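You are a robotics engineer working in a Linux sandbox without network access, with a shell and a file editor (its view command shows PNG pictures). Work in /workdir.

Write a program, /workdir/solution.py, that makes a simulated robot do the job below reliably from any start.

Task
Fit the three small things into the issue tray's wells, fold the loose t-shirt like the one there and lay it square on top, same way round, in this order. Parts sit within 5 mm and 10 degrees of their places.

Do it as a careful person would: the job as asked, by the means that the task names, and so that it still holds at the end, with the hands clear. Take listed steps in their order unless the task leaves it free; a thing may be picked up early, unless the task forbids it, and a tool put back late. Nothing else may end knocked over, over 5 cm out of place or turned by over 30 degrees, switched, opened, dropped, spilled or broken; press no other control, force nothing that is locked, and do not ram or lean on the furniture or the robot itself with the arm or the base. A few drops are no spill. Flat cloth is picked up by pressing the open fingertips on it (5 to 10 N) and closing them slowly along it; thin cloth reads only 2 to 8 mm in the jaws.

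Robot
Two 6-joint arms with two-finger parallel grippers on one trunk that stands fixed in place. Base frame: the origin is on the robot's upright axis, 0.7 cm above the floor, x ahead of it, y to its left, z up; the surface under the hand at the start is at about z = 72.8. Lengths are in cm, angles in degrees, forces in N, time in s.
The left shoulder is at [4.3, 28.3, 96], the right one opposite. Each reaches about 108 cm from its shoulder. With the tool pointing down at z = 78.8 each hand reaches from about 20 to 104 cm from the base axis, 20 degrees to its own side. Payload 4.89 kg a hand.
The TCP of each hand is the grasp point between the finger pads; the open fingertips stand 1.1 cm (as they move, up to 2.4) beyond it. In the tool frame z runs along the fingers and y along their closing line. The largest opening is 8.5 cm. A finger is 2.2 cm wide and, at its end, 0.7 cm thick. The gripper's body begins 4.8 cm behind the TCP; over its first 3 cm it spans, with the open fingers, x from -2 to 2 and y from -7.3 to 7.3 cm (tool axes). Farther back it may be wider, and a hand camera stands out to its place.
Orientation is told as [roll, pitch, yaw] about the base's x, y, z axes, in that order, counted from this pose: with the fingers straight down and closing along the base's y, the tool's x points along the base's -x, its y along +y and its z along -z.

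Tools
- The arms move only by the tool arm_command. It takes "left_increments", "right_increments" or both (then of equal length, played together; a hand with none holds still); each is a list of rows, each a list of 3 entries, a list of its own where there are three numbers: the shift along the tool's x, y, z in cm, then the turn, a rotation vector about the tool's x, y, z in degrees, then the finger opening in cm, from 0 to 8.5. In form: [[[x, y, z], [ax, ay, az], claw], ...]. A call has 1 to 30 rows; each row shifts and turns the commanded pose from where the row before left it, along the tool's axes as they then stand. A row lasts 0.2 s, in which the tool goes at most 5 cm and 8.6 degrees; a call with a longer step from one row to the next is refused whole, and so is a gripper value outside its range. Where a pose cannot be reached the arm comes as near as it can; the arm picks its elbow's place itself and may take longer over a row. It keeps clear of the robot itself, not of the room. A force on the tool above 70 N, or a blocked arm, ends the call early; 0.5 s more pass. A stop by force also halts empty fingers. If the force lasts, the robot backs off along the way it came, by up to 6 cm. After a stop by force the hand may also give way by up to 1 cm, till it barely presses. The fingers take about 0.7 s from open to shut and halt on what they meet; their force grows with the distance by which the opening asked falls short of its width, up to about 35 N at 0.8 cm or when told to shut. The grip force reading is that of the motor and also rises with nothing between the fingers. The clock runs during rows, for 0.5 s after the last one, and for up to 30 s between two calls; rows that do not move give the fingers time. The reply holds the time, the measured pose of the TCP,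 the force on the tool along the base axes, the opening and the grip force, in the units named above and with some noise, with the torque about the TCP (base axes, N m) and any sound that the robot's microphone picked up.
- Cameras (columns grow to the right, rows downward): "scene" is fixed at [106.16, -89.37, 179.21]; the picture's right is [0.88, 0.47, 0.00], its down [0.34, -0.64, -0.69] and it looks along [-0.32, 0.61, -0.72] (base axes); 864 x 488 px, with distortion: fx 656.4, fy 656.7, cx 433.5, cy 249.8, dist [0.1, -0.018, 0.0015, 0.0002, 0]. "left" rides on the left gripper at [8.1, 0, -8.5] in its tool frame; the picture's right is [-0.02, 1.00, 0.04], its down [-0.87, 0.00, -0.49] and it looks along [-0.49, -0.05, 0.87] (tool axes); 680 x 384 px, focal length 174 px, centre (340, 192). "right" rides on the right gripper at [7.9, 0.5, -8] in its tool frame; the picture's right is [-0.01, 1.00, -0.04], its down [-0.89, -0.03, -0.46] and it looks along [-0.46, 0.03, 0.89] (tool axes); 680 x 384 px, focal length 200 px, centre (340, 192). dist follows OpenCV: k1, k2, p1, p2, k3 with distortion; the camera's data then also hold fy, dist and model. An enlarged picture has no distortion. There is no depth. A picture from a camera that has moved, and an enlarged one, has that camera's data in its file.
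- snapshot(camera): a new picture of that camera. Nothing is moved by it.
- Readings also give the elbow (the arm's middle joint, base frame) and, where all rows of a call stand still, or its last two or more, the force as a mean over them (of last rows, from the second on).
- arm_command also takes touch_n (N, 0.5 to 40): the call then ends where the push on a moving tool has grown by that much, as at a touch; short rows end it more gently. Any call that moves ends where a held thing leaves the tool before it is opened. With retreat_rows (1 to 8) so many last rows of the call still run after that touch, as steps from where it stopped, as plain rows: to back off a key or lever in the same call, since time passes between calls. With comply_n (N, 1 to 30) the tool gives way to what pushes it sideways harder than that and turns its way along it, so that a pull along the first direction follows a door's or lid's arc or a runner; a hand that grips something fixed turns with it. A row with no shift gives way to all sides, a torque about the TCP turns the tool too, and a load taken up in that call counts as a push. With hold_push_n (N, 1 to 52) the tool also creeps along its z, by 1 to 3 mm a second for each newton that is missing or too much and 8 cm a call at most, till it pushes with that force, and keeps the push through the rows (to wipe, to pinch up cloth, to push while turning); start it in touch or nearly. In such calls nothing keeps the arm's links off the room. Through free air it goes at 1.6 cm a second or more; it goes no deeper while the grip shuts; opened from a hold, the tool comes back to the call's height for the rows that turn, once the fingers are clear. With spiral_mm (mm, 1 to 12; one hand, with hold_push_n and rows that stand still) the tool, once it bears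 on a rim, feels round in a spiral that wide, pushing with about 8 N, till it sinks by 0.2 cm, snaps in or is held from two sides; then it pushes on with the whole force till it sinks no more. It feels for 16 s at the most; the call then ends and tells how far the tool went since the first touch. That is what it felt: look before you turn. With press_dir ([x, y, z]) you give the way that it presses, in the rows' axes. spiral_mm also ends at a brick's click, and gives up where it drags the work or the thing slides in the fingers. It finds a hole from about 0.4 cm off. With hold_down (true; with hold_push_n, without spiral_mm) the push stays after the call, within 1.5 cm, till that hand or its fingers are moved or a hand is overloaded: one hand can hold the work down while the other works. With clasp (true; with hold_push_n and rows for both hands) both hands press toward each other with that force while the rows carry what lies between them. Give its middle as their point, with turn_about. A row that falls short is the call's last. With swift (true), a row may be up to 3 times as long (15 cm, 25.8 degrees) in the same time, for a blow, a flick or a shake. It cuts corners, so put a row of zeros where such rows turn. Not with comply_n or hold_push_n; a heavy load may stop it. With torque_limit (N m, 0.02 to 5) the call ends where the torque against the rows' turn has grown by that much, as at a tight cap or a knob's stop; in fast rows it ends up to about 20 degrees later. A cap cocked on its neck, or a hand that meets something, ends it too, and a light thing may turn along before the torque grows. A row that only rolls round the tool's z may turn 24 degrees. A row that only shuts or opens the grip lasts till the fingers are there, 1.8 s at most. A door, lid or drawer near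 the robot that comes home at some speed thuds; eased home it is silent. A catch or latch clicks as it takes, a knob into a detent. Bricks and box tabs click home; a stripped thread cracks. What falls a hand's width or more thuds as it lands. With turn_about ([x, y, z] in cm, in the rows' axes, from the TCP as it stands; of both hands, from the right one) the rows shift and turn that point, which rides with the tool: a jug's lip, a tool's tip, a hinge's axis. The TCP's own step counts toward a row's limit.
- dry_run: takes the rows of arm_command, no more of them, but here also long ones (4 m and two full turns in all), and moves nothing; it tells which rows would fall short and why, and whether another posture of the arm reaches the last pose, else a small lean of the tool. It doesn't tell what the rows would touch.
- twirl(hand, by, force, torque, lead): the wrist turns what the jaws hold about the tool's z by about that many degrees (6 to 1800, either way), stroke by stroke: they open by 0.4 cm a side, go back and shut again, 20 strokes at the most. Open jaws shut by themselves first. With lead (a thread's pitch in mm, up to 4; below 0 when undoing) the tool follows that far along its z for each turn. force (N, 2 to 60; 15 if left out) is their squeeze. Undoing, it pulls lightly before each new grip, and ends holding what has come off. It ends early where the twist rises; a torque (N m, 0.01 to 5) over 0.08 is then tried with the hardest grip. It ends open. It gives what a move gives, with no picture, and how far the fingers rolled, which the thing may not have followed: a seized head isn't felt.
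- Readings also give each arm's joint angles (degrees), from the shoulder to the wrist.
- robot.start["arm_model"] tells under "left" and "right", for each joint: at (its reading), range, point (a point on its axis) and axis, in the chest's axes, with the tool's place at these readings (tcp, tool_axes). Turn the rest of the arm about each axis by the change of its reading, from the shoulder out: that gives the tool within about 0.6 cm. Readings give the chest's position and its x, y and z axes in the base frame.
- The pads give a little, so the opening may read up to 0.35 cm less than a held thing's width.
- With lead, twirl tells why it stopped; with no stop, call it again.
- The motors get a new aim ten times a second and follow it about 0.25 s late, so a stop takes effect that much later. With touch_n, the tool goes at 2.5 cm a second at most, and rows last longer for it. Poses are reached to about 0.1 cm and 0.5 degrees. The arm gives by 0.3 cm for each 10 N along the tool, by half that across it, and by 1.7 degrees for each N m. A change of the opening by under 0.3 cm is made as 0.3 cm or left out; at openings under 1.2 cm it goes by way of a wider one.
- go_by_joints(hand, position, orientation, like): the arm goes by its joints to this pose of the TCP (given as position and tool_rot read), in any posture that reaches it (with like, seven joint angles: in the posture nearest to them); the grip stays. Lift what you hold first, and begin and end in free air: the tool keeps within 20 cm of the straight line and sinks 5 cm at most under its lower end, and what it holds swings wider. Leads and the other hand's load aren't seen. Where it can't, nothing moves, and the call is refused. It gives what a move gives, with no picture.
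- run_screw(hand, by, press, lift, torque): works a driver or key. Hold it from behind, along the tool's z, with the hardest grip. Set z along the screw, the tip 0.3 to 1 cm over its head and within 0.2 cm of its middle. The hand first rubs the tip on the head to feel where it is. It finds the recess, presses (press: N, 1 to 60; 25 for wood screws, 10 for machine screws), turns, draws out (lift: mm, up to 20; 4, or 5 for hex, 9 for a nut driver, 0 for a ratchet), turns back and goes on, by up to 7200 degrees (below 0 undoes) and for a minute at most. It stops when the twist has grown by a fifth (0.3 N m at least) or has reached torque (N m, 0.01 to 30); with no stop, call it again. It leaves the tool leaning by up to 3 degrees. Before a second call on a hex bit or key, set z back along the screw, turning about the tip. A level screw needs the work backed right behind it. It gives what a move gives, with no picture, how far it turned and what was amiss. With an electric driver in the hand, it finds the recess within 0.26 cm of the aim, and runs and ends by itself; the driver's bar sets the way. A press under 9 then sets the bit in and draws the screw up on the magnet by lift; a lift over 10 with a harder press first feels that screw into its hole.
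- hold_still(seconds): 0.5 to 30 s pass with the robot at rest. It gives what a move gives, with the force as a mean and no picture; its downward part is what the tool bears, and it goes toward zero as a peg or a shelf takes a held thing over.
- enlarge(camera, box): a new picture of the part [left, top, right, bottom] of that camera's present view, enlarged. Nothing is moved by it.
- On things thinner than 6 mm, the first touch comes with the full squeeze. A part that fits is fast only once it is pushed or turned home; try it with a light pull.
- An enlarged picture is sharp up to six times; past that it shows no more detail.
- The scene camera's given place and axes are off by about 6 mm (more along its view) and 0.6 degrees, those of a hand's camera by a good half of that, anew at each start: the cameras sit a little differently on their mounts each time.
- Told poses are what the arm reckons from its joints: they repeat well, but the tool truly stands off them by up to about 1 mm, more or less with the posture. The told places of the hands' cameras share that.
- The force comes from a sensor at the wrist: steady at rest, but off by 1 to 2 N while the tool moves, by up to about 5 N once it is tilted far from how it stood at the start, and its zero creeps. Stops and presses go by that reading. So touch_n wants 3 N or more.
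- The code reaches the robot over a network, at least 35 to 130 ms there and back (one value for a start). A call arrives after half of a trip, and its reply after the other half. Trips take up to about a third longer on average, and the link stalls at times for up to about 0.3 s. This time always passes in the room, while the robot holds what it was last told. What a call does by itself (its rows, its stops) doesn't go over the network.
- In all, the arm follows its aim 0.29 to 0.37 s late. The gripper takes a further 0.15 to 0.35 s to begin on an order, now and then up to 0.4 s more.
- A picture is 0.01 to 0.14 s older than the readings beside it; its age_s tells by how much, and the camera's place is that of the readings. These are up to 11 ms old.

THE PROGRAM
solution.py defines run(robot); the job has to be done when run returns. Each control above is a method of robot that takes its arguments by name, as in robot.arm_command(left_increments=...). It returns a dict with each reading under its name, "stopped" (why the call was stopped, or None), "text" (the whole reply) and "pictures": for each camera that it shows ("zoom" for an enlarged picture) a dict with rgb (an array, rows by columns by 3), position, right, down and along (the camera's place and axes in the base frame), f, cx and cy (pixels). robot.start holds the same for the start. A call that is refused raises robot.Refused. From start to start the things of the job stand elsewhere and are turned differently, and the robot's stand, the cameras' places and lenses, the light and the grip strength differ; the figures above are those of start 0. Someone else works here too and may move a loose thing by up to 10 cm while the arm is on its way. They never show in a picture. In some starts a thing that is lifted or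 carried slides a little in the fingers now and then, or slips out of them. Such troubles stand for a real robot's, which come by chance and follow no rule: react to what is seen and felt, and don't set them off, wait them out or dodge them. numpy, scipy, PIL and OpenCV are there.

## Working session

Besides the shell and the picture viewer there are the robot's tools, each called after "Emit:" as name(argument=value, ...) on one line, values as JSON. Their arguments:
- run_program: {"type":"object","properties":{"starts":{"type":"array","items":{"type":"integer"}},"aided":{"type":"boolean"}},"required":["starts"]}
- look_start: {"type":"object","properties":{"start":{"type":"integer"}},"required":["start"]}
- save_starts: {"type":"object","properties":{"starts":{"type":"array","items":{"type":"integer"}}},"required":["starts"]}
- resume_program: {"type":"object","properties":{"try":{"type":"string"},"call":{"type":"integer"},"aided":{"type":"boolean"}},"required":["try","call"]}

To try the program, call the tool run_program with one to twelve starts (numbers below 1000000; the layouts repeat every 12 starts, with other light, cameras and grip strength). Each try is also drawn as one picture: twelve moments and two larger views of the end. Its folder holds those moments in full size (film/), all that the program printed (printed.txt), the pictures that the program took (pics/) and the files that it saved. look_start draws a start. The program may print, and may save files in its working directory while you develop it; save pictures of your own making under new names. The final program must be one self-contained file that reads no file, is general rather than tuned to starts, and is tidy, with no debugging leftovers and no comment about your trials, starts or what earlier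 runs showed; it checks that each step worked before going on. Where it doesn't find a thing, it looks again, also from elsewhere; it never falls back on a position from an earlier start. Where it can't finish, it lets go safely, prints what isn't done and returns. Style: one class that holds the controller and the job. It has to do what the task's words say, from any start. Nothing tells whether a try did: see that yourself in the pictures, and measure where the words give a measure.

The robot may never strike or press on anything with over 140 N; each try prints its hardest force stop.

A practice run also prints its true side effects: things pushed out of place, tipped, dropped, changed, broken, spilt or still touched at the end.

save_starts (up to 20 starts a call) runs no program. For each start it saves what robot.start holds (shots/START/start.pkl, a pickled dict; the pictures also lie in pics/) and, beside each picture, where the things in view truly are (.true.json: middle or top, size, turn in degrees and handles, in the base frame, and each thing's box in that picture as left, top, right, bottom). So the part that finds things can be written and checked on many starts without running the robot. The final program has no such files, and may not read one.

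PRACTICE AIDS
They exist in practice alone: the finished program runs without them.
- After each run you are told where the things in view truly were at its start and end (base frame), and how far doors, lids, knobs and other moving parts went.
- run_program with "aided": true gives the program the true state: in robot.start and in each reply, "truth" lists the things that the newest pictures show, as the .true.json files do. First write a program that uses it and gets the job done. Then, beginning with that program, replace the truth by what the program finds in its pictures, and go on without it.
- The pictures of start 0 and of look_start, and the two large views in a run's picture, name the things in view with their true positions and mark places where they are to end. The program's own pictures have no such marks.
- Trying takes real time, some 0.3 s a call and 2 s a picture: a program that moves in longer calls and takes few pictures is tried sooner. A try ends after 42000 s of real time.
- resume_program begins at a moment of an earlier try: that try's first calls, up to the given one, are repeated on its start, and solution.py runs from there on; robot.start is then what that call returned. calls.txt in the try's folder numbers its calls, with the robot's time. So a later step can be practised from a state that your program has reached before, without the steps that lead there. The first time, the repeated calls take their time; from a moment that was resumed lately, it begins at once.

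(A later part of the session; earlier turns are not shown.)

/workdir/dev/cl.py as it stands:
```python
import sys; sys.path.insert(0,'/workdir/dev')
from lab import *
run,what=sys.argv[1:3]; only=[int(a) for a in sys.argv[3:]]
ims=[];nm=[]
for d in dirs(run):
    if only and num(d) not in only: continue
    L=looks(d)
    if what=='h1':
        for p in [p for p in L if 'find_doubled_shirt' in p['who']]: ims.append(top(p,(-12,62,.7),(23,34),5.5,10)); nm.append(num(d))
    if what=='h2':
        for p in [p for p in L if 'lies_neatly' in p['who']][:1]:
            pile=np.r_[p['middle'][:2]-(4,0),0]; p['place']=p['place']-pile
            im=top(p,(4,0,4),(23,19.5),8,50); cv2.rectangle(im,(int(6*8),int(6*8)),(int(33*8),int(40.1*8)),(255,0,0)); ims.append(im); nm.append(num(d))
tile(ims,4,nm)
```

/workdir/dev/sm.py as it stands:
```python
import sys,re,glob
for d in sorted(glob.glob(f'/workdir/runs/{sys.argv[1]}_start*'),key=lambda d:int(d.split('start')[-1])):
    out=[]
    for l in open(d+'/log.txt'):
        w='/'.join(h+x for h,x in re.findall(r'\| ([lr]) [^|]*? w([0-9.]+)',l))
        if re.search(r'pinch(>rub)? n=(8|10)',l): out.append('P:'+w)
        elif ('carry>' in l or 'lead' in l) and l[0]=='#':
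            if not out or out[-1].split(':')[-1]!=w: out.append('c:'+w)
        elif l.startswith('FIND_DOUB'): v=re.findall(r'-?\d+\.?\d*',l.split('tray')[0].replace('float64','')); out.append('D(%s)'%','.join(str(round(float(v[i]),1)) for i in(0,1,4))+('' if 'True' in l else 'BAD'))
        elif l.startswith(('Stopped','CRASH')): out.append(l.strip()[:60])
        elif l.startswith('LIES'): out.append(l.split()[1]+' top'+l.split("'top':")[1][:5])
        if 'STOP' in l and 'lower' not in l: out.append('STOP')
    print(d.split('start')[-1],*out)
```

Emit:
run_program(starts=[132,133,134,135,136,137,138,139,140,141,142,143], aided=true)

```text
start 132: the program ran to its end; ended at 296 s after 171 calls; force stops 0; side effects: none; picture: runs/039_start132/film.png
truly, at the start (base frame, cm): log book middle [69.2, 30.0, 73.7], turned -82.0 degrees; earpiece case middle [94.9, -23.9, 74.0], turned -130.0 degrees; torch middle [85.1, -25.2, 77.5], turned -109.0 degrees; yellow t-shirt middle [86.3, 11.0, 73.3], its own corners (two of the hem, then the upper outer ends) [[110.0, 36.6, 73.0], [105.1, -12.9, 73.0], [70.3, -24.4, 73.1], [103.9, 39.1, 73.1]], the middle of its top edge [98.7, 1.0, 73.4], 61% lying open; issue tray middle [85.1, -47.3, 73.9], turned -96.0 degrees; folded yellow t-shirt middle [89.7, -47.7, 74.2]
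truly, at the end (base frame, cm): log book middle [64.6, -35.3, 74.3], turned -96.0 degrees; earpiece case middle [63.5, -46.2, 74.6], turned -95.0 degrees; torch middle [62.4, -56.2, 78.1], turned -109.0 degrees; yellow t-shirt middle [88.8, -47.7, 76.3], its own corners (two of the hem, then the upper outer ends) [[105.9, -48.8, 75.3], [103.6, -56.5, 75.3], [92.5, -41.3, 76.1], [93.6, -54.7, 75.2]], the middle of its top edge [104.6, -49.7, 76.6], 26% lying open; issue tray middle [85.0, -47.4, 73.9], turned -96.0 degrees; folded yellow t-shirt middle [89.6, -47.8, 74.1]

start 133: the program ran to its end; ended at 262 s after 171 calls; force stops 0; side effects: none; picture: runs/039_start133/film.png
truly, at the start (base frame, cm): log book middle [65.4, 26.2, 75.1], turned -97.0 degrees; earpiece case middle [93.4, -15.5, 75.4], turned -85.0 degrees; torch middle [80.3, -20.1, 78.8], turned -106.0 degrees; yellow t-shirt middle [84.3, 16.3, 74.7], its own corners (two of the hem, then the upper outer ends) [[106.5, 43.3, 74.4], [104.5, -6.4, 74.4], [70.4, -19.9, 74.5], [100.2, 45.5, 74.5]], the middle of its top edge [97.3, 7.1, 74.8], 61% lying open; issue tray middle [86.6, -41.9, 75.3], turned -92.0 degrees; folded yellow t-shirt middle [91.2, -42.1, 75.5]
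truly, at the end (base frame, cm): log book middle [65.3, -31.0, 75.7], turned -92.0 degrees; earpiece case middle [64.9, -42.0, 76.0], turned -95.0 degrees; torch middle [64.6, -51.9, 79.4], turned -106.0 degrees; yellow t-shirt middle [89.0, -42.2, 77.8], its own corners (two of the hem, then the upper outer ends) [[103.6, -43.4, 76.7], [104.5, -45.5, 76.7], [94.4, -35.1, 77.5], [93.0, -48.2, 76.6]], the middle of its top edge [106.0, -42.1, 76.9], 26% lying open; issue tray middle [86.6, -41.8, 75.3], turned -92.0 degrees; folded yellow t-shirt middle [91.2, -42.0, 75.5]

start 134: the program ran to its end; ended at 273 s after 171 calls; force stops 0; side effects: none; picture: runs/039_start134/film.png
truly, at the start (base frame, cm): log book middle [66.8, 20.0, 74.4], turned -89.0 degrees; earpiece case middle [89.8, -24.7, 74.7], turned -105.0 degrees; torch middle [82.9, -30.4, 78.1], turned -94.0 degrees; yellow t-shirt middle [85.5, 6.5, 73.9], its own corners (two of the hem, then the upper outer ends) [[110.6, 30.8, 73.7], [103.0, -18.4, 73.7], [67.6, -27.9, 73.8], [104.6, 33.6, 73.8]], the middle of its top edge [97.4, -4.2, 74.1], 61% lying open; issue tray middle [81.1, -51.7, 74.6], turned -99.0 degrees; folded yellow t-shirt middle [85.7, -52.3, 74.8]
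truly, at the end (base frame, cm): log book middle [61.3, -38.5, 75.0], turned -99.0 degrees; earpiece case middle [59.5, -49.4, 75.3], turned -98.0 degrees; torch middle [58.0, -59.2, 78.7], turned -94.0 degrees; yellow t-shirt middle [84.5, -52.2, 76.9], its own corners (two of the hem, then the upper outer ends) [[100.2, -54.9, 76.0], [100.2, -57.0, 76.0], [89.8, -47.0, 76.7], [89.0, -59.0, 75.9]], the middle of its top edge [101.2, -55.5, 77.8], 27% lying open; issue tray middle [81.0, -51.7, 74.6], turned -99.0 degrees; folded yellow t-shirt middle [85.6, -52.3, 74.8]

start 135: the program ran to its end; ended at 285 s after 171 calls; force stops 0; side effects: none; picture: runs/039_start135/film.png
truly, at the start (base frame, cm): log book middle [70.0, 30.8, 74.4], turned -92.0 degrees; earpiece case middle [93.0, -20.7, 74.7], turned -58.0 degrees; torch middle [85.4, -22.4, 78.1], turned -106.0 degrees; yellow t-shirt middle [86.6, 10.9, 73.9], its own corners (two of the hem, then the upper outer ends) [[109.6, 37.3, 73.7], [106.1, -12.4, 73.7], [71.6, -24.8, 73.8], [103.4, 39.6, 73.8]], the middle of its top edge [99.3, 1.3, 74.1], 61% lying open; issue tray middle [87.0, -47.3, 74.6], turned -94.0 degrees; folded yellow t-shirt middle [91.6, -47.6, 74.8]
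truly, at the end (base frame, cm): log book middle [66.3, -35.7, 75.0], turned -94.0 degrees; earpiece case middle [65.5, -46.8, 75.3], turned -95.0 degrees; torch middle [64.9, -56.9, 78.7], turned -106.0 degrees; yellow t-shirt middle [89.1, -48.0, 77.0], its own corners (two of the hem, then the upper outer ends) [[102.9, -46.8, 76.0], [100.8, -48.4, 76.2], [99.8, -46.4, 76.6], [90.6, -55.2, 75.9]], the middle of its top edge [106.9, -46.4, 76.0], 27% lying open; issue tray middle [87.1, -47.2, 74.6], turned -94.0 degrees; folded yellow t-shirt middle [91.8, -47.6, 74.8]; new speaker middle [80.2, 53.3, 74.1], turned -141.0 degrees

start 136: the program ran to its end; ended at 263 s after 171 calls; force stops 0; side effects: none; picture: runs/039_start136/film.png
truly, at the start (base frame, cm): log book middle [65.4, 29.3, 73.5], turned -78.0 degrees; earpiece case middle [95.2, -19.6, 73.8], turned -79.0 degrees; torch middle [86.1, -20.9, 77.3], turned -125.0 degrees; yellow t-shirt middle [85.5, 14.6, 73.1], its own corners (two of the hem, then the upper outer ends) [[107.2, 42.0, 72.8], [106.1, -7.8, 72.8], [72.2, -21.9, 72.9], [100.9, 44.0, 72.9]], the middle of its top edge [98.6, 5.5, 73.2], 61% lying open; issue tray middle [88.7, -43.6, 73.7], turned -91.0 degrees
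truly, at the end (base frame, cm): log book middle [67.3, -33.0, 74.1], turned -91.0 degrees; earpiece case middle [67.1, -44.0, 74.4], turned -93.0 degrees; torch middle [66.9, -54.1, 77.9], turned -122.0 degrees; yellow t-shirt middle [91.3, -43.9, 76.0], its own corners (two of the hem, then the upper outer ends) [[106.5, -44.2, 75.1], [106.5, -47.0, 75.1], [94.6, -36.5, 75.9], [97.5, -50.2, 75.0]], the middle of its top edge [108.5, -45.2, 75.2], 27% lying open; issue tray middle [88.7, -43.4, 73.7], turned -91.0 degrees; folded yellow t-shirt middle [93.3, -43.5, 74.0]

start 137: the program ran to its end; ended at 347 s after 201 calls; force stops 0; side effects: none; picture: runs/039_start137/film.png
truly, at the start (base frame, cm): log book middle [65.9, 7.2, 74.6], turned -101.0 degrees; earpiece case middle [82.2, -30.7, 74.9], turned -97.0 degrees; torch middle [89.7, -25.3, 78.3], turned -100.0 degrees; yellow t-shirt middle [85.1, 3.6, 74.2], its own corners (two of the hem, then the upper outer ends) [[110.1, 28.0, 73.9], [102.6, -21.2, 73.9], [67.2, -30.8, 74.0], [104.1, 30.8, 74.0]], the middle of its top edge [97.0, -7.1, 74.3], 61% lying open; issue tray middle [80.8, -54.5, 74.8], turned -99.0 degrees; folded yellow t-shirt middle [85.4, -55.2, 75.0]
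truly, at the end (base frame, cm): log book middle [60.9, -41.3, 75.2], turned -99.0 degrees; earpiece case middle [59.2, -52.4, 75.5], turned -99.0 degrees; torch middle [57.7, -62.2, 78.9], turned -100.0 degrees; yellow t-shirt middle [81.6, -54.2, 77.4], its own corners (two of the hem, then the upper outer ends) [[89.8, -59.3, 76.8], [94.1, -56.4, 76.5], [88.5, -48.2, 77.6], [87.4, -61.3, 76.3]], the middle of its top edge [99.0, -57.4, 76.5], 26% lying open; issue tray middle [80.7, -54.5, 74.8], turned -99.0 degrees; folded yellow t-shirt middle [85.3, -55.1, 75.0]

start 138: the program ran to its end; ended at 264 s after 165 calls; force stops 0; side effects: none; picture: runs/039_start138/film.png
truly, at the start (base frame, cm): log book middle [66.4, 18.5, 73.7], turned -77.0 degrees; earpiece case middle [87.8, -23.5, 74.0], turned -66.0 degrees; torch middle [93.2, -14.6, 77.4], turned -78.0 degrees; yellow t-shirt middle [85.9, 11.2, 73.2], its own corners (two of the hem, then the upper outer ends) [[108.6, 37.7, 72.9], [105.7, -11.9, 72.9], [71.3, -24.8, 73.0], [102.4, 40.0, 73.0]], the middle of its top edge [98.7, 1.6, 73.4], 61% lying open; issue tray middle [87.0, -47.1, 73.9], turned -93.0 degrees; folded yellow t-shirt middle [91.6, -47.4, 74.1]
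truly, at the end (base frame, cm): log book middle [66.1, -35.8, 74.3], turned -94.0 degrees; earpiece case middle [65.2, -46.8, 74.6], turned -91.0 degrees; torch middle [64.5, -56.8, 78.0], turned -79.0 degrees; yellow t-shirt middle [90.2, -47.5, 76.2], its own corners (two of the hem, then the upper outer ends) [[106.4, -47.5, 75.2], [106.4, -52.3, 75.2], [94.5, -41.5, 76.0], [96.1, -54.6, 75.2]], the middle of its top edge [107.3, -48.9, 76.7], 27% lying open; issue tray middle [86.8, -47.1, 73.9], turned -94.0 degrees; folded yellow t-shirt middle [91.5, -47.4, 74.1]

start 139: the program ran to its end; ended at 257 s after 159 calls; force stops 0; side effects: none; picture: runs/039_start139/film.png
truly, at the start (base frame, cm): log book middle [69.7, 28.1, 75.2], turned -89.0 degrees; earpiece case middle [92.0, -15.0, 75.5], turned -90.0 degrees; torch middle [85.8, -22.8, 79.0], turned -71.0 degrees; yellow t-shirt middle [85.8, 12.8, 74.8], its own corners (two of the hem, then the upper outer ends) [[108.4, 39.4, 74.5], [105.6, -10.3, 74.5], [71.3, -23.2, 74.6], [102.2, 41.6, 74.6]], the middle of its top edge [98.6, 3.3, 74.9], 61% lying open; issue tray middle [87.0, -45.5, 75.4], turned -93.0 degrees; folded yellow t-shirt middle [91.6, -45.7, 75.7]
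truly, at the end (base frame, cm): log book middle [66.0, -34.3, 75.8], turned -93.0 degrees; earpiece case middle [65.3, -45.4, 76.1], turned -92.0 degrees; torch middle [64.7, -55.3, 79.6], turned -70.0 degrees; yellow t-shirt middle [90.0, -46.1, 77.9], its own corners (two of the hem, then the upper outer ends) [[104.3, -48.8, 76.8], [105.6, -51.0, 76.8], [94.6, -39.2, 78.0], [96.1, -51.0, 76.8]], the middle of its top edge [107.1, -47.4, 77.5], 26% lying open; issue tray middle [86.9, -45.6, 75.4], turned -93.0 degrees; folded yellow t-shirt middle [91.5, -45.8, 75.7]

start 140: the program ran to its end; ended at 276 s after 168 calls; force stops 0; side effects: none; picture: runs/039_start140/film.png
truly, at the start (base frame, cm): log book middle [66.2, 16.4, 74.5], turned -117.0 degrees; earpiece case middle [83.2, -26.8, 74.8], turned -80.0 degrees; torch middle [91.2, -20.8, 78.2], turned -84.0 degrees; yellow t-shirt middle [84.6, 6.1, 74.0], its own corners (two of the hem, then the upper outer ends) [[108.9, 31.3, 73.7], [102.9, -18.1, 73.7], [67.9, -28.8, 73.9], [102.8, 33.9, 73.9]], the middle of its top edge [96.8, -4.1, 74.2], 61% lying open; issue tray middle [82.2, -52.1, 74.7], turned -97.0 degrees; folded yellow t-shirt middle [86.8, -52.6, 74.9]
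truly, at the end (base frame, cm): log book middle [62.1, -39.6, 75.1], turned -96.0 degrees; earpiece case middle [60.8, -50.5, 75.4], turned -97.0 degrees; torch middle [59.6, -60.6, 78.8], turned -84.0 degrees; yellow t-shirt middle [85.7, -52.4, 76.9], its own corners (two of the hem, then the upper outer ends) [[101.8, -54.0, 76.1], [101.7, -58.3, 76.1], [90.2, -45.9, 76.8], [90.5, -59.3, 76.0]], the middle of its top edge [102.9, -55.4, 76.8], 27% lying open; issue tray middle [82.3, -52.0, 74.7], turned -97.0 degrees; folded yellow t-shirt middle [86.9, -52.6, 74.9]

start 141: the program ran to its end; ended at 252 s after 159 calls; force stops 0; side effects: none; picture: runs/039_start141/film.png
truly, at the start (base frame, cm): log book middle [69.5, 24.8, 74.1], turned -126.0 degrees; earpiece case middle [94.9, -26.3, 74.4], turned -85.0 degrees; torch middle [85.6, -25.4, 77.8], turned -62.0 degrees; yellow t-shirt middle [87.0, 9.9, 73.6], its own corners (two of the hem, then the upper outer ends) [[111.1, 35.2, 73.3], [105.4, -14.3, 73.3], [70.4, -25.2, 73.4], [105.0, 37.7, 73.4]], the middle of its top edge [99.2, -0.3, 73.8], 61% lying open; issue tray middle [84.8, -48.4, 74.3], turned -97.0 degrees; folded yellow t-shirt middle [89.4, -48.9, 74.5]
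truly, at the end (base frame, cm): log book middle [64.6, -35.8, 74.7], turned -97.0 degrees; earpiece case middle [63.3, -46.7, 75.0], turned -96.0 degrees; torch middle [62.0, -56.7, 78.4], turned -63.0 degrees; yellow t-shirt middle [87.5, -49.0, 76.6], its own corners (two of the hem, then the upper outer ends) [[102.2, -51.6, 75.6], [104.4, -55.1, 75.7], [92.6, -42.4, 76.4], [91.9, -55.4, 75.5]], the middle of its top edge [104.5, -51.0, 76.0], 27% lying open; issue tray middle [84.8, -48.4, 74.3], turned -97.0 degrees; folded yellow t-shirt middle [89.3, -48.9, 74.5]

start 142: the program ran to its end; ended at 261 s after 159 calls; force stops 0; side effects: none; picture: runs/039_start142/film.png
truly, at the start (base frame, cm): log book middle [67.1, 31.0, 73.8], turned -67.0 degrees; earpiece case middle [91.8, -23.4, 74.1], turned -97.0 degrees; torch middle [92.1, -15.6, 77.5], turned -111.0 degrees; yellow t-shirt middle [85.5, 12.1, 73.3], its own corners (two of the hem, then the upper outer ends) [[108.2, 38.7, 73.0], [105.2, -11.0, 73.0], [70.8, -23.7, 73.2], [102.0, 40.9, 73.2]], the middle of its top edge [98.3, 2.6, 73.5], 61% lying open
truly, at the end (base frame, cm): log book middle [65.5, -34.6, 74.4], turned -93.0 degrees; earpiece case middle [64.7, -45.7, 74.7], turned -92.0 degrees; torch middle [64.3, -55.8, 78.1], turned -111.0 degrees; yellow t-shirt middle [89.9, -45.9, 76.2], its own corners (two of the hem, then the upper outer ends) [[106.7, -46.4, 75.4], [106.4, -51.5, 75.3], [93.1, -39.5, 76.1], [95.0, -52.1, 75.3]], the middle of its top edge [106.9, -47.7, 76.2], 27% lying open; issue tray middle [86.4, -46.0, 74.0], turned -93.0 degrees; folded yellow t-shirt middle [91.0, -46.3, 74.2]

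start 143: the program ran to its end; ended at 262 s after 168 calls; force stops 0; side effects: none; picture: runs/039_start143/film.png
truly, at the start (base frame, cm): log book middle [63.8, 29.1, 74.6], turned -67.0 degrees; earpiece case middle [91.1, -9.7, 74.9], turned -97.0 degrees; torch middle [83.7, -13.4, 78.4], turned -67.0 degrees; yellow t-shirt middle [83.7, 21.4, 74.2], its own corners (two of the hem, then the upper outer ends) [[103.5, 50.1, 73.9], [105.7, 0.4, 73.9], [72.8, -15.9, 74.0], [97.1, 51.7, 74.0]], the middle of its top edge [97.4, 13.2, 74.3], 61% lying open; issue tray middle [90.7, -36.5, 74.8], turned -88.0 degrees; new speaker middle [81.3, 61.9, 74.4], turned -52.0 degrees
truly, at the end (base frame, cm): log book middle [68.9, -27.5, 75.2], turned -87.0 degrees; earpiece case middle [69.3, -38.5, 75.5], turned -86.0 degrees; torch middle [69.8, -48.3, 79.0], turned -67.0 degrees; yellow t-shirt middle [93.8, -36.4, 77.1], its own corners (two of the hem, then the upper outer ends) [[108.3, -37.4, 76.2], [108.8, -38.5, 76.4], [98.0, -29.1, 77.0], [98.6, -42.7, 76.1]], the middle of its top edge [110.6, -35.7, 76.5], 26% lying open; issue tray middle [90.8, -36.5, 74.8], turned -87.0 degrees; folded yellow t-shirt middle [95.4, -36.2, 75.0]
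```

```bash
cd /workdir; python3 dev/sm.py 039; for d in runs/039_start*; do echo $d $(grep -hE '^(Stopped|Not done|The job)' $d/log.txt); done; python3 dev/cl.py 039 h1; cp pics/o.png pics/h1.png; python3 dev/fin.py 039
```

```text
132 P:l0.32 P:r0.44 c:l0.32/r0.44 c:l3.04 c:l0.0/r0.44 c:l0.0 P:l0.28 c:l0.28/r0.44 D(5.5,62.2,-27.4) P:l0.71/r0.76 c:l0.64/r0.71 c:l0.6/r0.71 True top 5.9,
133 P:l0.35 P:r0.35 c:l0.35/r0.35 c:r2.95 c:l0.35/r0.0 c:r0.0 P:r0.35 c:l0.33/r0.33 D(6.9,61.4,-27.4) P:l0.72/r0.72 c:l0.68/r0.68 c:l0.65/r0.68 True top 5.8,
134 P:l0.31 P:r0.44 c:l0.31/r0.44 c:l2.99 c:l0.0/r0.44 c:l0.0 P:l0.2 c:l0.2/r0.44 c:l0.2/r0.41 D(5.4,61.1,-28.6) P:l0.65/r0.61 c:l0.61/r0.61 c:l0.54/r0.61 True top 5.4,
135 P:l0.29 P:r0.44 c:l0.29/r0.44 c:r3.04 c:l0.29/r0.0 c:r0.0 P:r0.29 c:l0.29/r0.29 D(7.0,62.4,-29.0) P:l0.73/r0.59 c:l0.64/r0.53 c:l0.64/r0.48 True top 6.3,
136 P:l0.29 P:r0.43 c:l0.29/r0.43 c:l2.99 c:l0.0/r0.4 c:l0.0 P:l0.22 c:l0.22/r0.4 D(7.2,63.5,-28.6) P:l0.79/r0.79 c:l0.72/r0.72 c:l0.68/r0.72 c:l0.72/r0.72 True top 5.8,
137 P:l0.16 P:r0.44 c:l0.16/r0.4 D(6.0,61.7,-28.2) P:l0.28 P:r0.32 c:l0.28/r0.32 D(7.1,61.6,-29.2) P:l0.72/r0.6 c:l0.68/r0.52 c:l0.64/r0.52 False top 6.4,
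138 P:l0.55 P:l0.2 P:r0.36 c:l0.2/r0.36 D(5.7,62.2,-28.6) P:l0.65/r0.96 c:l0.65/r0.92 c:l0.6/r0.92 True top 6.0,
139 P:l0.32 P:r0.29 c:l0.32/r0.29 D(6.1,62.4,-28.2) P:l0.72/r0.72 c:l0.65/r0.68 c:l0.65/r0.65 c:l0.65/r0.68 c:l0.65/r0.65 True top 5.8,
140 P:l0.36 P:r0.4 c:l0.36/r0.4 D(6.2,62.3,-28.6) P:l0.76/r0.72 c:l0.72/r0.68 c:l0.68/r0.68 True top 5.5,
141 P:l0.35 P:r0.33 c:l0.33/r0.33 D(6.1,62.1,-27.8) P:l0.77/r0.68 c:l0.68/r0.64 True top 5.5,
142 P:l0.29 P:r0.4 c:l0.29/r0.36 c:l0.29/r0.32 D(5.7,62.4,-28.6) P:l0.72/r0.72 c:l0.65/r0.68 True top 6.0,
143 P:l0.32 P:r0.44 c:l0.28/r0.4 D(5.7,62.2,-28.4) P:l0.72/r0.76 c:l0.68/r0.72 c:l0.64/r0.72 True top 5.7,
runs/039_start132 The job is done.
runs/039_start133 The job is done.
runs/039_start134 The job is done.
runs/039_start135 The job is done.
runs/039_start136 The job is done.
runs/039_start137 Not done: the t-shirt is not folded neatly onto the pile
runs/039_start138 The job is done.
runs/039_start139 The job is done.
runs/039_start140 The job is done.
runs/039_start141 The job is done.
runs/039_start142 The job is done.
runs/039_start143 The job is done.
132 tray [-11.5  13.2   0.    1. ] 0.61 out near/right/far/left [-1.1  0.3  1.   0.3] size [34.  27.6] print [-2.1  0.8]
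133 tray [-12.1  13.6   0.    0.8] 0.6 out near/right/far/left [ 0.7 -0.1  0.4  0.3] size [35.2 27.2] print [-2.2  0. ]
134 tray [-11.5  12.8   0.    1. ] 0.75 out near/right/far/left [-0.7  0.5  1.7  0.7] size [35.1 28.2] print [-1.7  0.6]
135 tray [-11.6  13.6   0.    0.8] 0.71 out near/right/far/left [ 1.9  1.1  0.  -0.1] size [36. 28.] print [-1.4  1.5]
136 tray [-11.4  13.4   0.    0.8] 0.7 out near/right/far/left [-0.3  0.3  0.4 -0.3] size [34.2 27. ] print [-1.3 -0.1]
137 tray [-11.6  13.2   0.    0.8] 0.74 out near/right/far/left [2.1 0.1 0.  0.7] size [36.2 27.8] print [-1.6  0.2]
138 tray [-11.2  13.5   0.    0.2] 0.72 out near/right/far/left [-0.3  0.3  1.   0.1] size [34.8 27.4] print [-1.9  0.8]
139 tray [-11.3  13.1   0.    1.2] 0.74 out near/right/far/left [0.7 0.5 1.  0.1] size [35.8 27.6] print [-2.1  0.2]
140 tray [-11.2  13.7   0.    1.8] 0.65 out near/right/far/left [-0.5  0.1  1.6  0.5] size [35.2 27.6] print [-1.6  0. ]
141 tray [-11.3  13.2   0.    0.8] 0.68 out near/right/far/left [0.3 0.7 1.  0.9] size [35.4 28.6] print [-2.2 -0.2]
142 tray [-10.7  13.3   0.    0.5] 0.71 out near/right/far/left [-0.7  0.1  1.8  1.1] size [35.2 28.2] print [-2.3  0.3]
143 tray [-11.   13.9   0.    0. ] 0.65 out near/right/far/left [0.3 0.1 0.  0.3] size [34.4 27.4] print [-2.2  0.1]
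```

View /workdir/pics/h1.png

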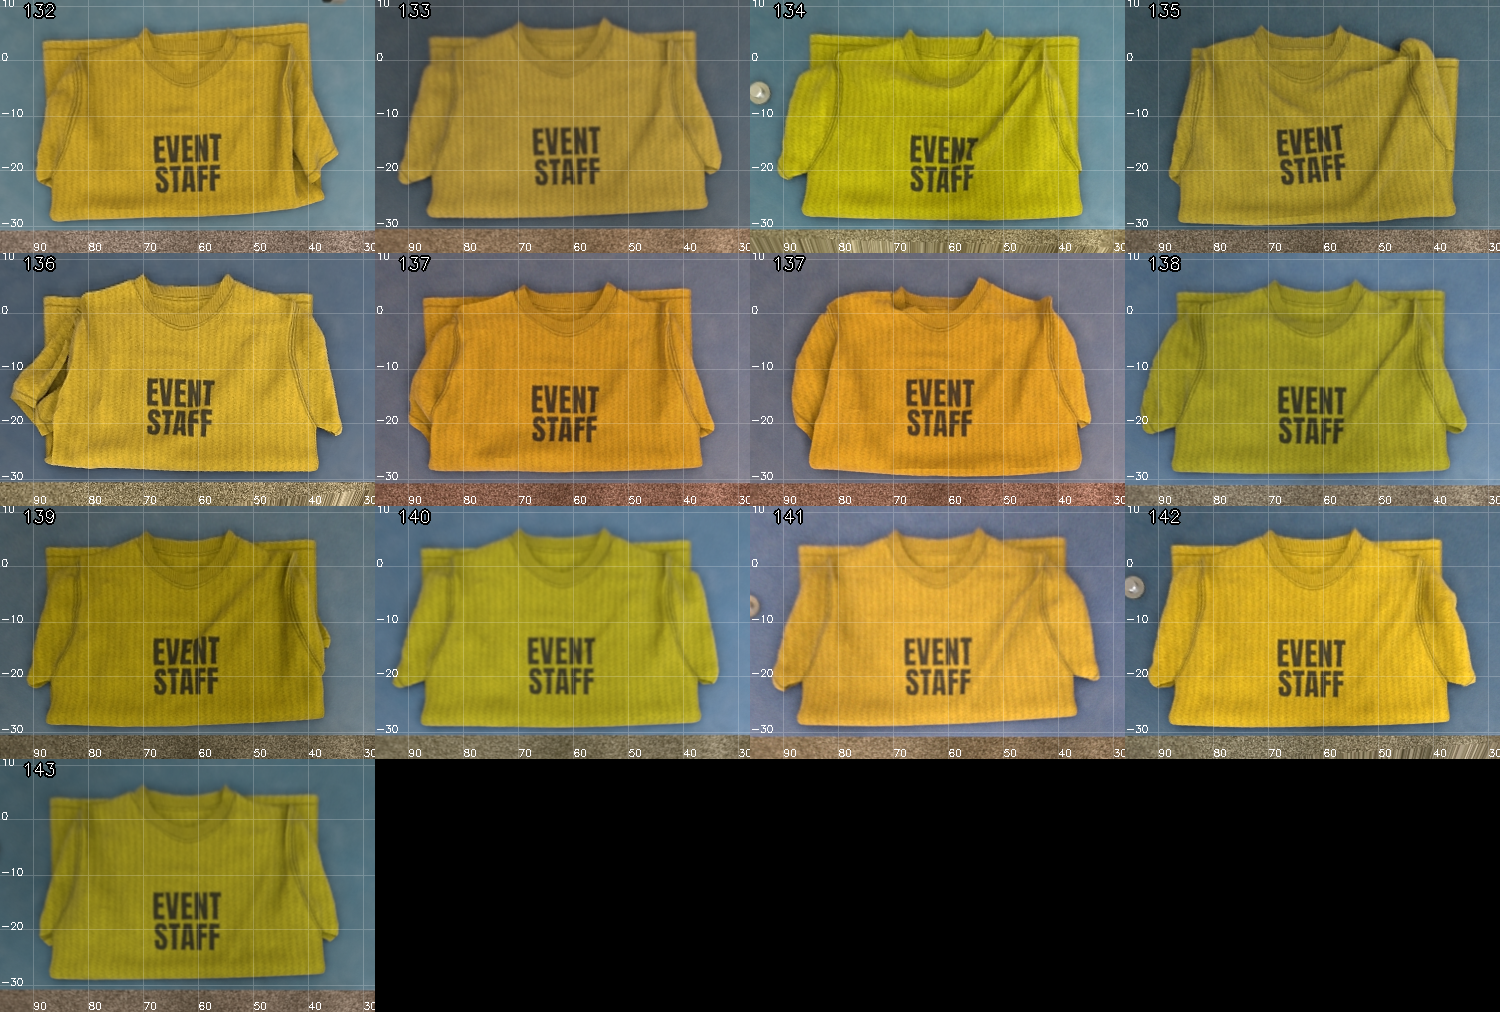

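View /workdir/pics/o.png

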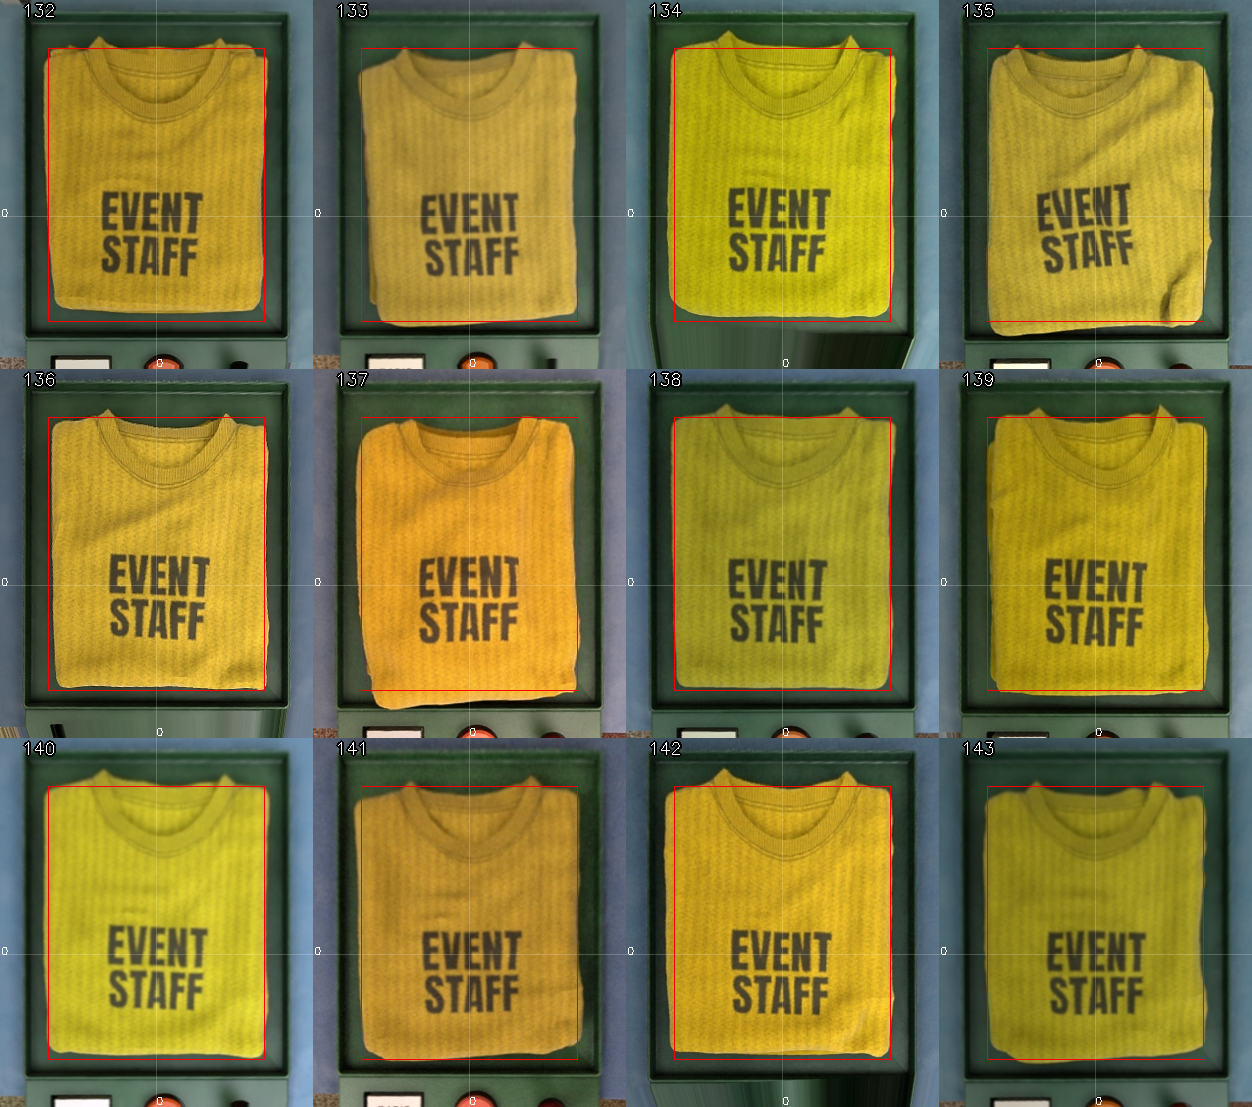

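```bash
cd /workdir && grep -E '^(CARRY|FIND_DOUB)' runs/039_start137/log.txt | head -11 | cut -c1-260; echo; grep -h '^FIND_DOUB' runs/039_start14[0-3]/log.txt | cut -c1-240; echo; for f in $(grep -c '^FIND_DOUB' runs/*/log.txt | grep -vE ':(0|1)$' | cut -d: -f1); do echo $f; grep '^FIND_DOUB' $f | cut -c1-230; done
```

```text
CARRY {'oc': [[17.0, 84.9, 0.1], [15.7, 35.8, 0.1], [-17.3, 45.6, 9.7], [-15.7, 78.8, 11.6]], 'neck': [-15.5, 61.3, 21.3], 'top': 27.5, 'co': [[15.7, 35.8], [17.0, 84.9], [-17.6, 87.6], [-22.5, 36.4]]}
CARRY {'oc': [[1.7, 87.7, 0.1], [3.1, 38.6, 0.1], [-35.3, 46.8, 7.5], [-35.3, 79.5, 8.4]], 'neck': [-36.7, 61.4, 18.3], 'top': 23.5, 'co': [[-37.8, 34.0], [3.1, 38.6], [1.7, 87.7], [-41.8, 83.2]]}
CARRY {'oc': [[2.5, 87.7, 0.1], [4.4, 38.7, 0.1], [-13.8, 42.4, 0.4], [-14.5, 84.2, 2.1]], 'neck': [2.8, 61.4, 0.6], 'top': 3.8, 'co': [[-27.7, 37.0], [4.4, 38.7], [2.5, 87.7], [-28.4, 86.2]]}
FIND_DOUBLED_SHIRT (([ 6. , 61.7,  0. ,  0. ]), np.float64(-28.200000000000003), np.True_) tray [0. 0. 0. 0.] true {'oc': [[2.5, 87.7, 0.1], [4.5, 38.7, 0.1], [-13.8, 42.4, 0.4], [-14.6, 84.1, 2.2]], 'neck': [2.8, 61.4, 0.6], 'top': 3.7, 'co': [[-27.7, 37.0], 
CARRY {'oc': [[2.6, 88.2, 0.1], [4.8, 38.7, 0.1], [-20.5, 45.4, 15.0], [-19.4, 79.1, 13.4]], 'neck': [-15.2, 61.6, 20.2], 'top': 27.9, 'co': [[-26.3, 37.5], [4.8, 38.7], [2.6, 88.2], [-27.6, 86.3]]}
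CARRY {'oc': [[-3.4, 84.3, 6.9], [-6.1, 42.1, 7.1], [6.9, 44.4, 54.4], [5.5, 77.9, 52.7]], 'neck': [9.8, 61.6, 65.7], 'top': 70.3, 'co': [[-5.8, 40.8], [2.1, 37.9], [7.2, 84.7], [-5.7, 83.1]]}
CARRY {'oc': [[0.4, 84.1, 0.1], [1.5, 41.6, 0.0], [-25.8, 45.2, 15.4], [-25.8, 81.8, 12.9]], 'neck': [-23.3, 61.6, 21.8], 'top': 28.4, 'co': [[-31.0, 36.8], [2.8, 41.0], [2.3, 84.6], [-28.7, 87.7]]}
CARRY {'oc': [[-4.3, 84.0, 0.2], [-2.9, 41.3, 0.1], [-38.0, 45.1, 12.4], [-37.7, 82.4, 9.4]], 'neck': [-36.6, 61.5, 16.5], 'top': 24.1, 'co': [[-3.7, 39.5], [-2.7, 83.2], [-41.1, 87.3], [-41.8, 36.0]]}
CARRY {'oc': [[-2.9, 83.8, 0.2], [-2.1, 41.7, 0.1], [-9.4, 44.8, 1.2], [-11.7, 83.3, 2.3]], 'neck': [2.5, 61.5, 0.5], 'top': 4.5, 'co': [[-28.3, 36.8], [2.5, 43.1], [-1.2, 83.2], [-28.1, 83.8]]}
FIND_DOUBLED_SHIRT (([ 7.1, 61.6,  0. ,  0. ]), np.float64(-29.2), np.True_) tray [0. 0. 0. 0.] true {'oc': [[-2.8, 83.8, 0.2], [-2.0, 41.8, 0.1], [-9.4, 44.7, 1.2], [-11.7, 83.4, 2.3]], 'neck': [2.5, 61.5, 0.5], 'top': 4.2, 'co': [[-28.3, 36.8], [1.8, 42.0], 
CARRY {'oc': [[-7.7, 31.8, 20.8], [-2.2, 41.7, 41.1], [-11.1, 41.8, 47.9], [-9.9, 43.6, 6.8]], 'neck': [2.1, 41.3, 41.4], 'top': 54.5, 'co': [[3.6, 39.1], [4.0, 43.6], [-28.4, 47.2], [-29.5, 35.4]]}

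FIND_DOUBLED_SHIRT (([ 6.2, 62.3,  0. ,  0. ]), np.float64(-28.6), np.True_) tray [0. 0. 0. 0.] true {'oc': [[3.1, 87.7, 0.2], [4.5, 38.4, 0.2], [-10.4, 42.1, 0.6], [-12.3, 80.0, 0.5]], 'neck': [4.9, 62.0, 0.9], 'top': 3.0, 'co': [[-28.2, 3
FIND_DOUBLED_SHIRT (([ 6.1, 62.1,  0. ,  0. ]), np.float64(-27.8), np.True_) tray [0. 0. 0. 0.] true {'oc': [[3.7, 87.4, 0.2], [5.2, 38.5, 0.2], [-7.7, 41.3, 0.6], [-12.9, 81.0, 0.5]], 'neck': [4.6, 62.1, 0.9], 'top': 3.2, 'co': [[-27.0, 36
FIND_DOUBLED_SHIRT (([ 5.7, 62.4,  0. ,  0. ]), np.float64(-28.6), np.True_) tray [0. 0. 0. 0.] true {'oc': [[3.7, 87.6, 0.0], [4.7, 38.4, 0.1], [-10.7, 42.0, 0.3], [-11.8, 81.0, 0.3]], 'neck': [4.4, 61.8, 0.7], 'top': 4.1, 'co': [[-28.2, 3
FIND_DOUBLED_SHIRT (([ 5.7, 62.2,  0. ,  0. ]), np.float64(-28.4), np.True_) tray [0. 0. 0. 0.] true {'oc': [[3.4, 87.1, 0.3], [4.2, 38.3, 0.3], [-13.9, 41.7, 0.6], [-15.9, 80.3, 0.7]], 'neck': [3.7, 62.6, 0.9], 'top': 2.8, 'co': [[-27.9, 3

runs/013_start12/log.txt
FIND_DOUBLED_SHIRT (([ 7.9, 61.7,  0. ,  0. ]), ([ 2.8, 64.7,  0. ,  1. ]), np.float64(-29.8)) tray [0. 0. 0. 0.] true {'oc': [[-3.3, 89.7, 0.1], [0.4, 42.0, 0.1], [-13.7, 39.2, 0.8], [-13.0, 81.9, 1.8]], 'neck': [2.5, 58.6, 0.1],
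FIND_DOUBLED_SHIRT (([ 6.8, 63.1,  0. ,  0. ]), ([ 1. , 65.9,  0. ,  4. ]), np.float64(-29.2)) tray [0. 0. 0. 0.] true {'oc': [[-1.3, 89.6, 0.1], [1.7, 41.6, 0.1], [-14.6, 43.7, 0.5], [-11.6, 83.4, 1.6]], 'neck': [0.2, 60.2, 0.7],
runs/015_start39/log.txt
FIND_DOUBLED_SHIRT (([ 6.5, 62.6,  0. ,  0. ]), ([ 2.2, 66.2,  0. ,  2.5]), np.float64(-28.8)) tray [0. 0. 0. 0.] true {'oc': [[-0.8, 90.6, 0.1], [3.7, 43.9, 0.1], [-13.3, 40.9, 0.2], [-7.6, 85.4, 0.4]], 'neck': [1.5, 60.2, 0.7], 
FIND_DOUBLED_SHIRT (([ 6.7, 66.2,  0. ,  0. ]), ([ 1. , 71.6,  0. ,  6.5]), np.float64(-29.8)) tray [0. 0. 0. 0.] true {'oc': [[0.2, 91.6, 0.1], [0.1, 44.4, 0.2], [-10.6, 49.1, 0.4], [-5.5, 91.8, 0.7]], 'neck': [1.3, 64.1, 0.5], '
runs/015_start77/log.txt
FIND_DOUBLED_SHIRT (([ 4.4, 60. ,  0. ,  0. ]), ([ 6.1, 59.9,  0. , -2. ]), np.float64(-28.200000000000003)) tray [0. 0. 0. 0.] true {'oc': [[6.1, 83.7, 0.4], [4.4, 36.0, 0.4], [-15.0, 40.6, 0.7], [-10.4, 75.3, 0.7]], 'neck': [0.9
FIND_DOUBLED_SHIRT (([ 3. , 61.4,  0. ,  0. ]), ([-5.9, 60.5,  0. , -9. ]), np.float64(-26.0)) tray [0. 0. 0. 0.] true {'oc': [[-6.9, 58.9, 0.4], [-3.8, 33.9, 0.4], [-13.6, 41.5, 1.6], [-9.4, 85.5, 0.6]], 'neck': [-19.3, 64.4, 0.7
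runs/015_start83/log.txt
FIND_DOUBLED_SHIRT (([ 4.8, 60. ,  0. ,  0. ]), ([ 6.4, 59. ,  0. , -3. ]), np.float64(-28.200000000000003)) tray [0. 0. 0. 0.] true {'oc': [[6.9, 83.2, 0.2], [4.6, 35.1, 0.2], [-13.2, 40.7, 0.6], [-11.5, 75.9, 0.5]], 'neck': [1.5
FIND_DOUBLED_SHIRT (([ 6.1, 59.8,  0. ,  0. ]), ([ 1., 59.,  0., -3.]), np.float64(-29.8)) tray [0. 0. 0. 0.] true {'oc': [[1.4, 82.9, 0.2], [-0.7, 35.0, 0.2], [-8.7, 42.5, 0.5], [-8.6, 76.1, 1.1]], 'neck': [-0.4, 58.4, 0.7], 'top
runs/019_start108/log.txt
FIND_DOUBLED_SHIRT (([ 6.3, 62.1,  0. ,  0. ]), np.float64(-28.8), np.True_) tray [ 0.04  0.06 -0.    0.03] true {'oc': [[3.9, 86.9, 0.1], [4.0, 37.5, 0.2], [-11.2, 44.1, 0.4], [-15.3, 88.4, -0.0]], 'neck': [4.5, 61.8, 0.8], 'top'
FIND_DOUBLED_SHIRT (([ 8.6, 61.5,  0. ,  0. ]), np.float64(-24.8), np.True_) tray [ 0.04  0.06 -0.    0.03] true {'oc': [[6.4, 83.4, 0.1], [0.6, 44.4, 0.1], [-15.0, 37.9, 0.1], [-17.7, 85.0, 1.1]], 'neck': [4.6, 61.6, 1.3], 'top':
runs/019_start114/log.txt
FIND_DOUBLED_SHIRT (([ 6.4, 62.3,  0. ,  0. ]), np.float64(-28.0), np.True_) tray [ 0.11  0.18 -0.    0.08] true {'oc': [[4.0, 86.6, -0.0], [3.4, 38.8, -0.0], [-12.9, 44.8, 0.3], [-13.6, 79.5, 0.3]], 'neck': [4.0, 62.1, 0.6], 'top
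FIND_DOUBLED_SHIRT (([ 7.4, 61.7,  0. ,  0. ]), np.float64(-23.8), np.False_) tray [ 0.11  0.18 -0.    0.08] true {'oc': [[0.9, 83.1, -0.0], [0.5, 46.6, -0.0], [-17.5, 39.3, -0.0], [-17.9, 79.0, 0.9]], 'neck': [3.6, 61.6, 1.4], 't
FIND_DOUBLED_SHIRT (([ 6. , 62.1,  0. ,  0. ]), np.float64(-25.0), np.False_) tray [ 0.11  0.18 -0.    0.08] true {'oc': [[4.8, 81.8, -0.0], [4.1, 44.4, -0.0], [-17.8, 40.0, -0.0], [-18.4, 77.8, 1.7]], 'neck': [1.6, 62.2, 0.5], 't
runs/023_start108/log.txt
FIND_DOUBLED_SHIRT (([ 5.9, 62.3,  0. ,  0. ]), np.float64(-28.4), np.True_) tray [0. 0. 0. 0.] true {'oc': [[3.6, 88.0, 0.1], [4.8, 38.7, 0.2], [-8.8, 40.1, 0.4], [-11.2, 80.7, 0.4]], 'neck': [4.3, 61.4, 0.8], 'top': 2.9, 'co': [
FIND_DOUBLED_SHIRT (([ 7.8, 61.6,  0. ,  0. ]), np.float64(-26.200000000000003), np.True_) tray [0. 0. 0. 0.] true {'oc': [[-5.7, 75.8, 0.1], [-0.9, 36.1, 0.1], [-12.4, 42.0, 0.4], [-15.7, 78.9, 0.4]], 'neck': [5.8, 60.6, 1.9], 't
runs/023_start114/log.txt
FIND_DOUBLED_SHIRT (([ 6. , 61.9,  0. ,  0. ]), np.float64(-28.0), np.True_) tray [0. 0. 0. 0.] true {'oc': [[5.5, 85.4, -0.0], [4.6, 36.9, -0.0], [-15.8, 40.2, 0.3], [-11.3, 83.7, 0.3]], 'neck': [4.2, 62.0, 0.6], 'top': 3.9, 'co'
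FIND_DOUBLED_SHIRT (([ 7.5 , 61.85,  0.  ,  0.  ]), np.float64(-27.200000000000003), np.False_) tray [0. 0. 0. 0.] true {'oc': [[-5.4, 82.2, -0.0], [-1.5, 39.2, -0.0], [-11.8, 42.8, 0.3], [-12.3, 80.7, 1.8]], 'neck': [4.9, 61.9, -
runs/039_start137/log.txt
FIND_DOUBLED_SHIRT (([ 6. , 61.7,  0. ,  0. ]), np.float64(-28.200000000000003), np.True_) tray [0. 0. 0. 0.] true {'oc': [[2.5, 87.7, 0.1], [4.5, 38.7, 0.1], [-13.8, 42.4, 0.4], [-14.6, 84.1, 2.2]], 'neck': [2.8, 61.4, 0.6], 'top
FIND_DOUBLED_SHIRT (([ 7.1, 61.6,  0. ,  0. ]), np.float64(-29.2), np.True_) tray [0. 0. 0. 0.] true {'oc': [[-2.8, 83.8, 0.2], [-2.0, 41.8, 0.1], [-9.4, 44.7, 1.2], [-11.7, 83.4, 2.3]], 'neck': [2.5, 61.5, 0.5], 'top': 4.2, 'co':
```

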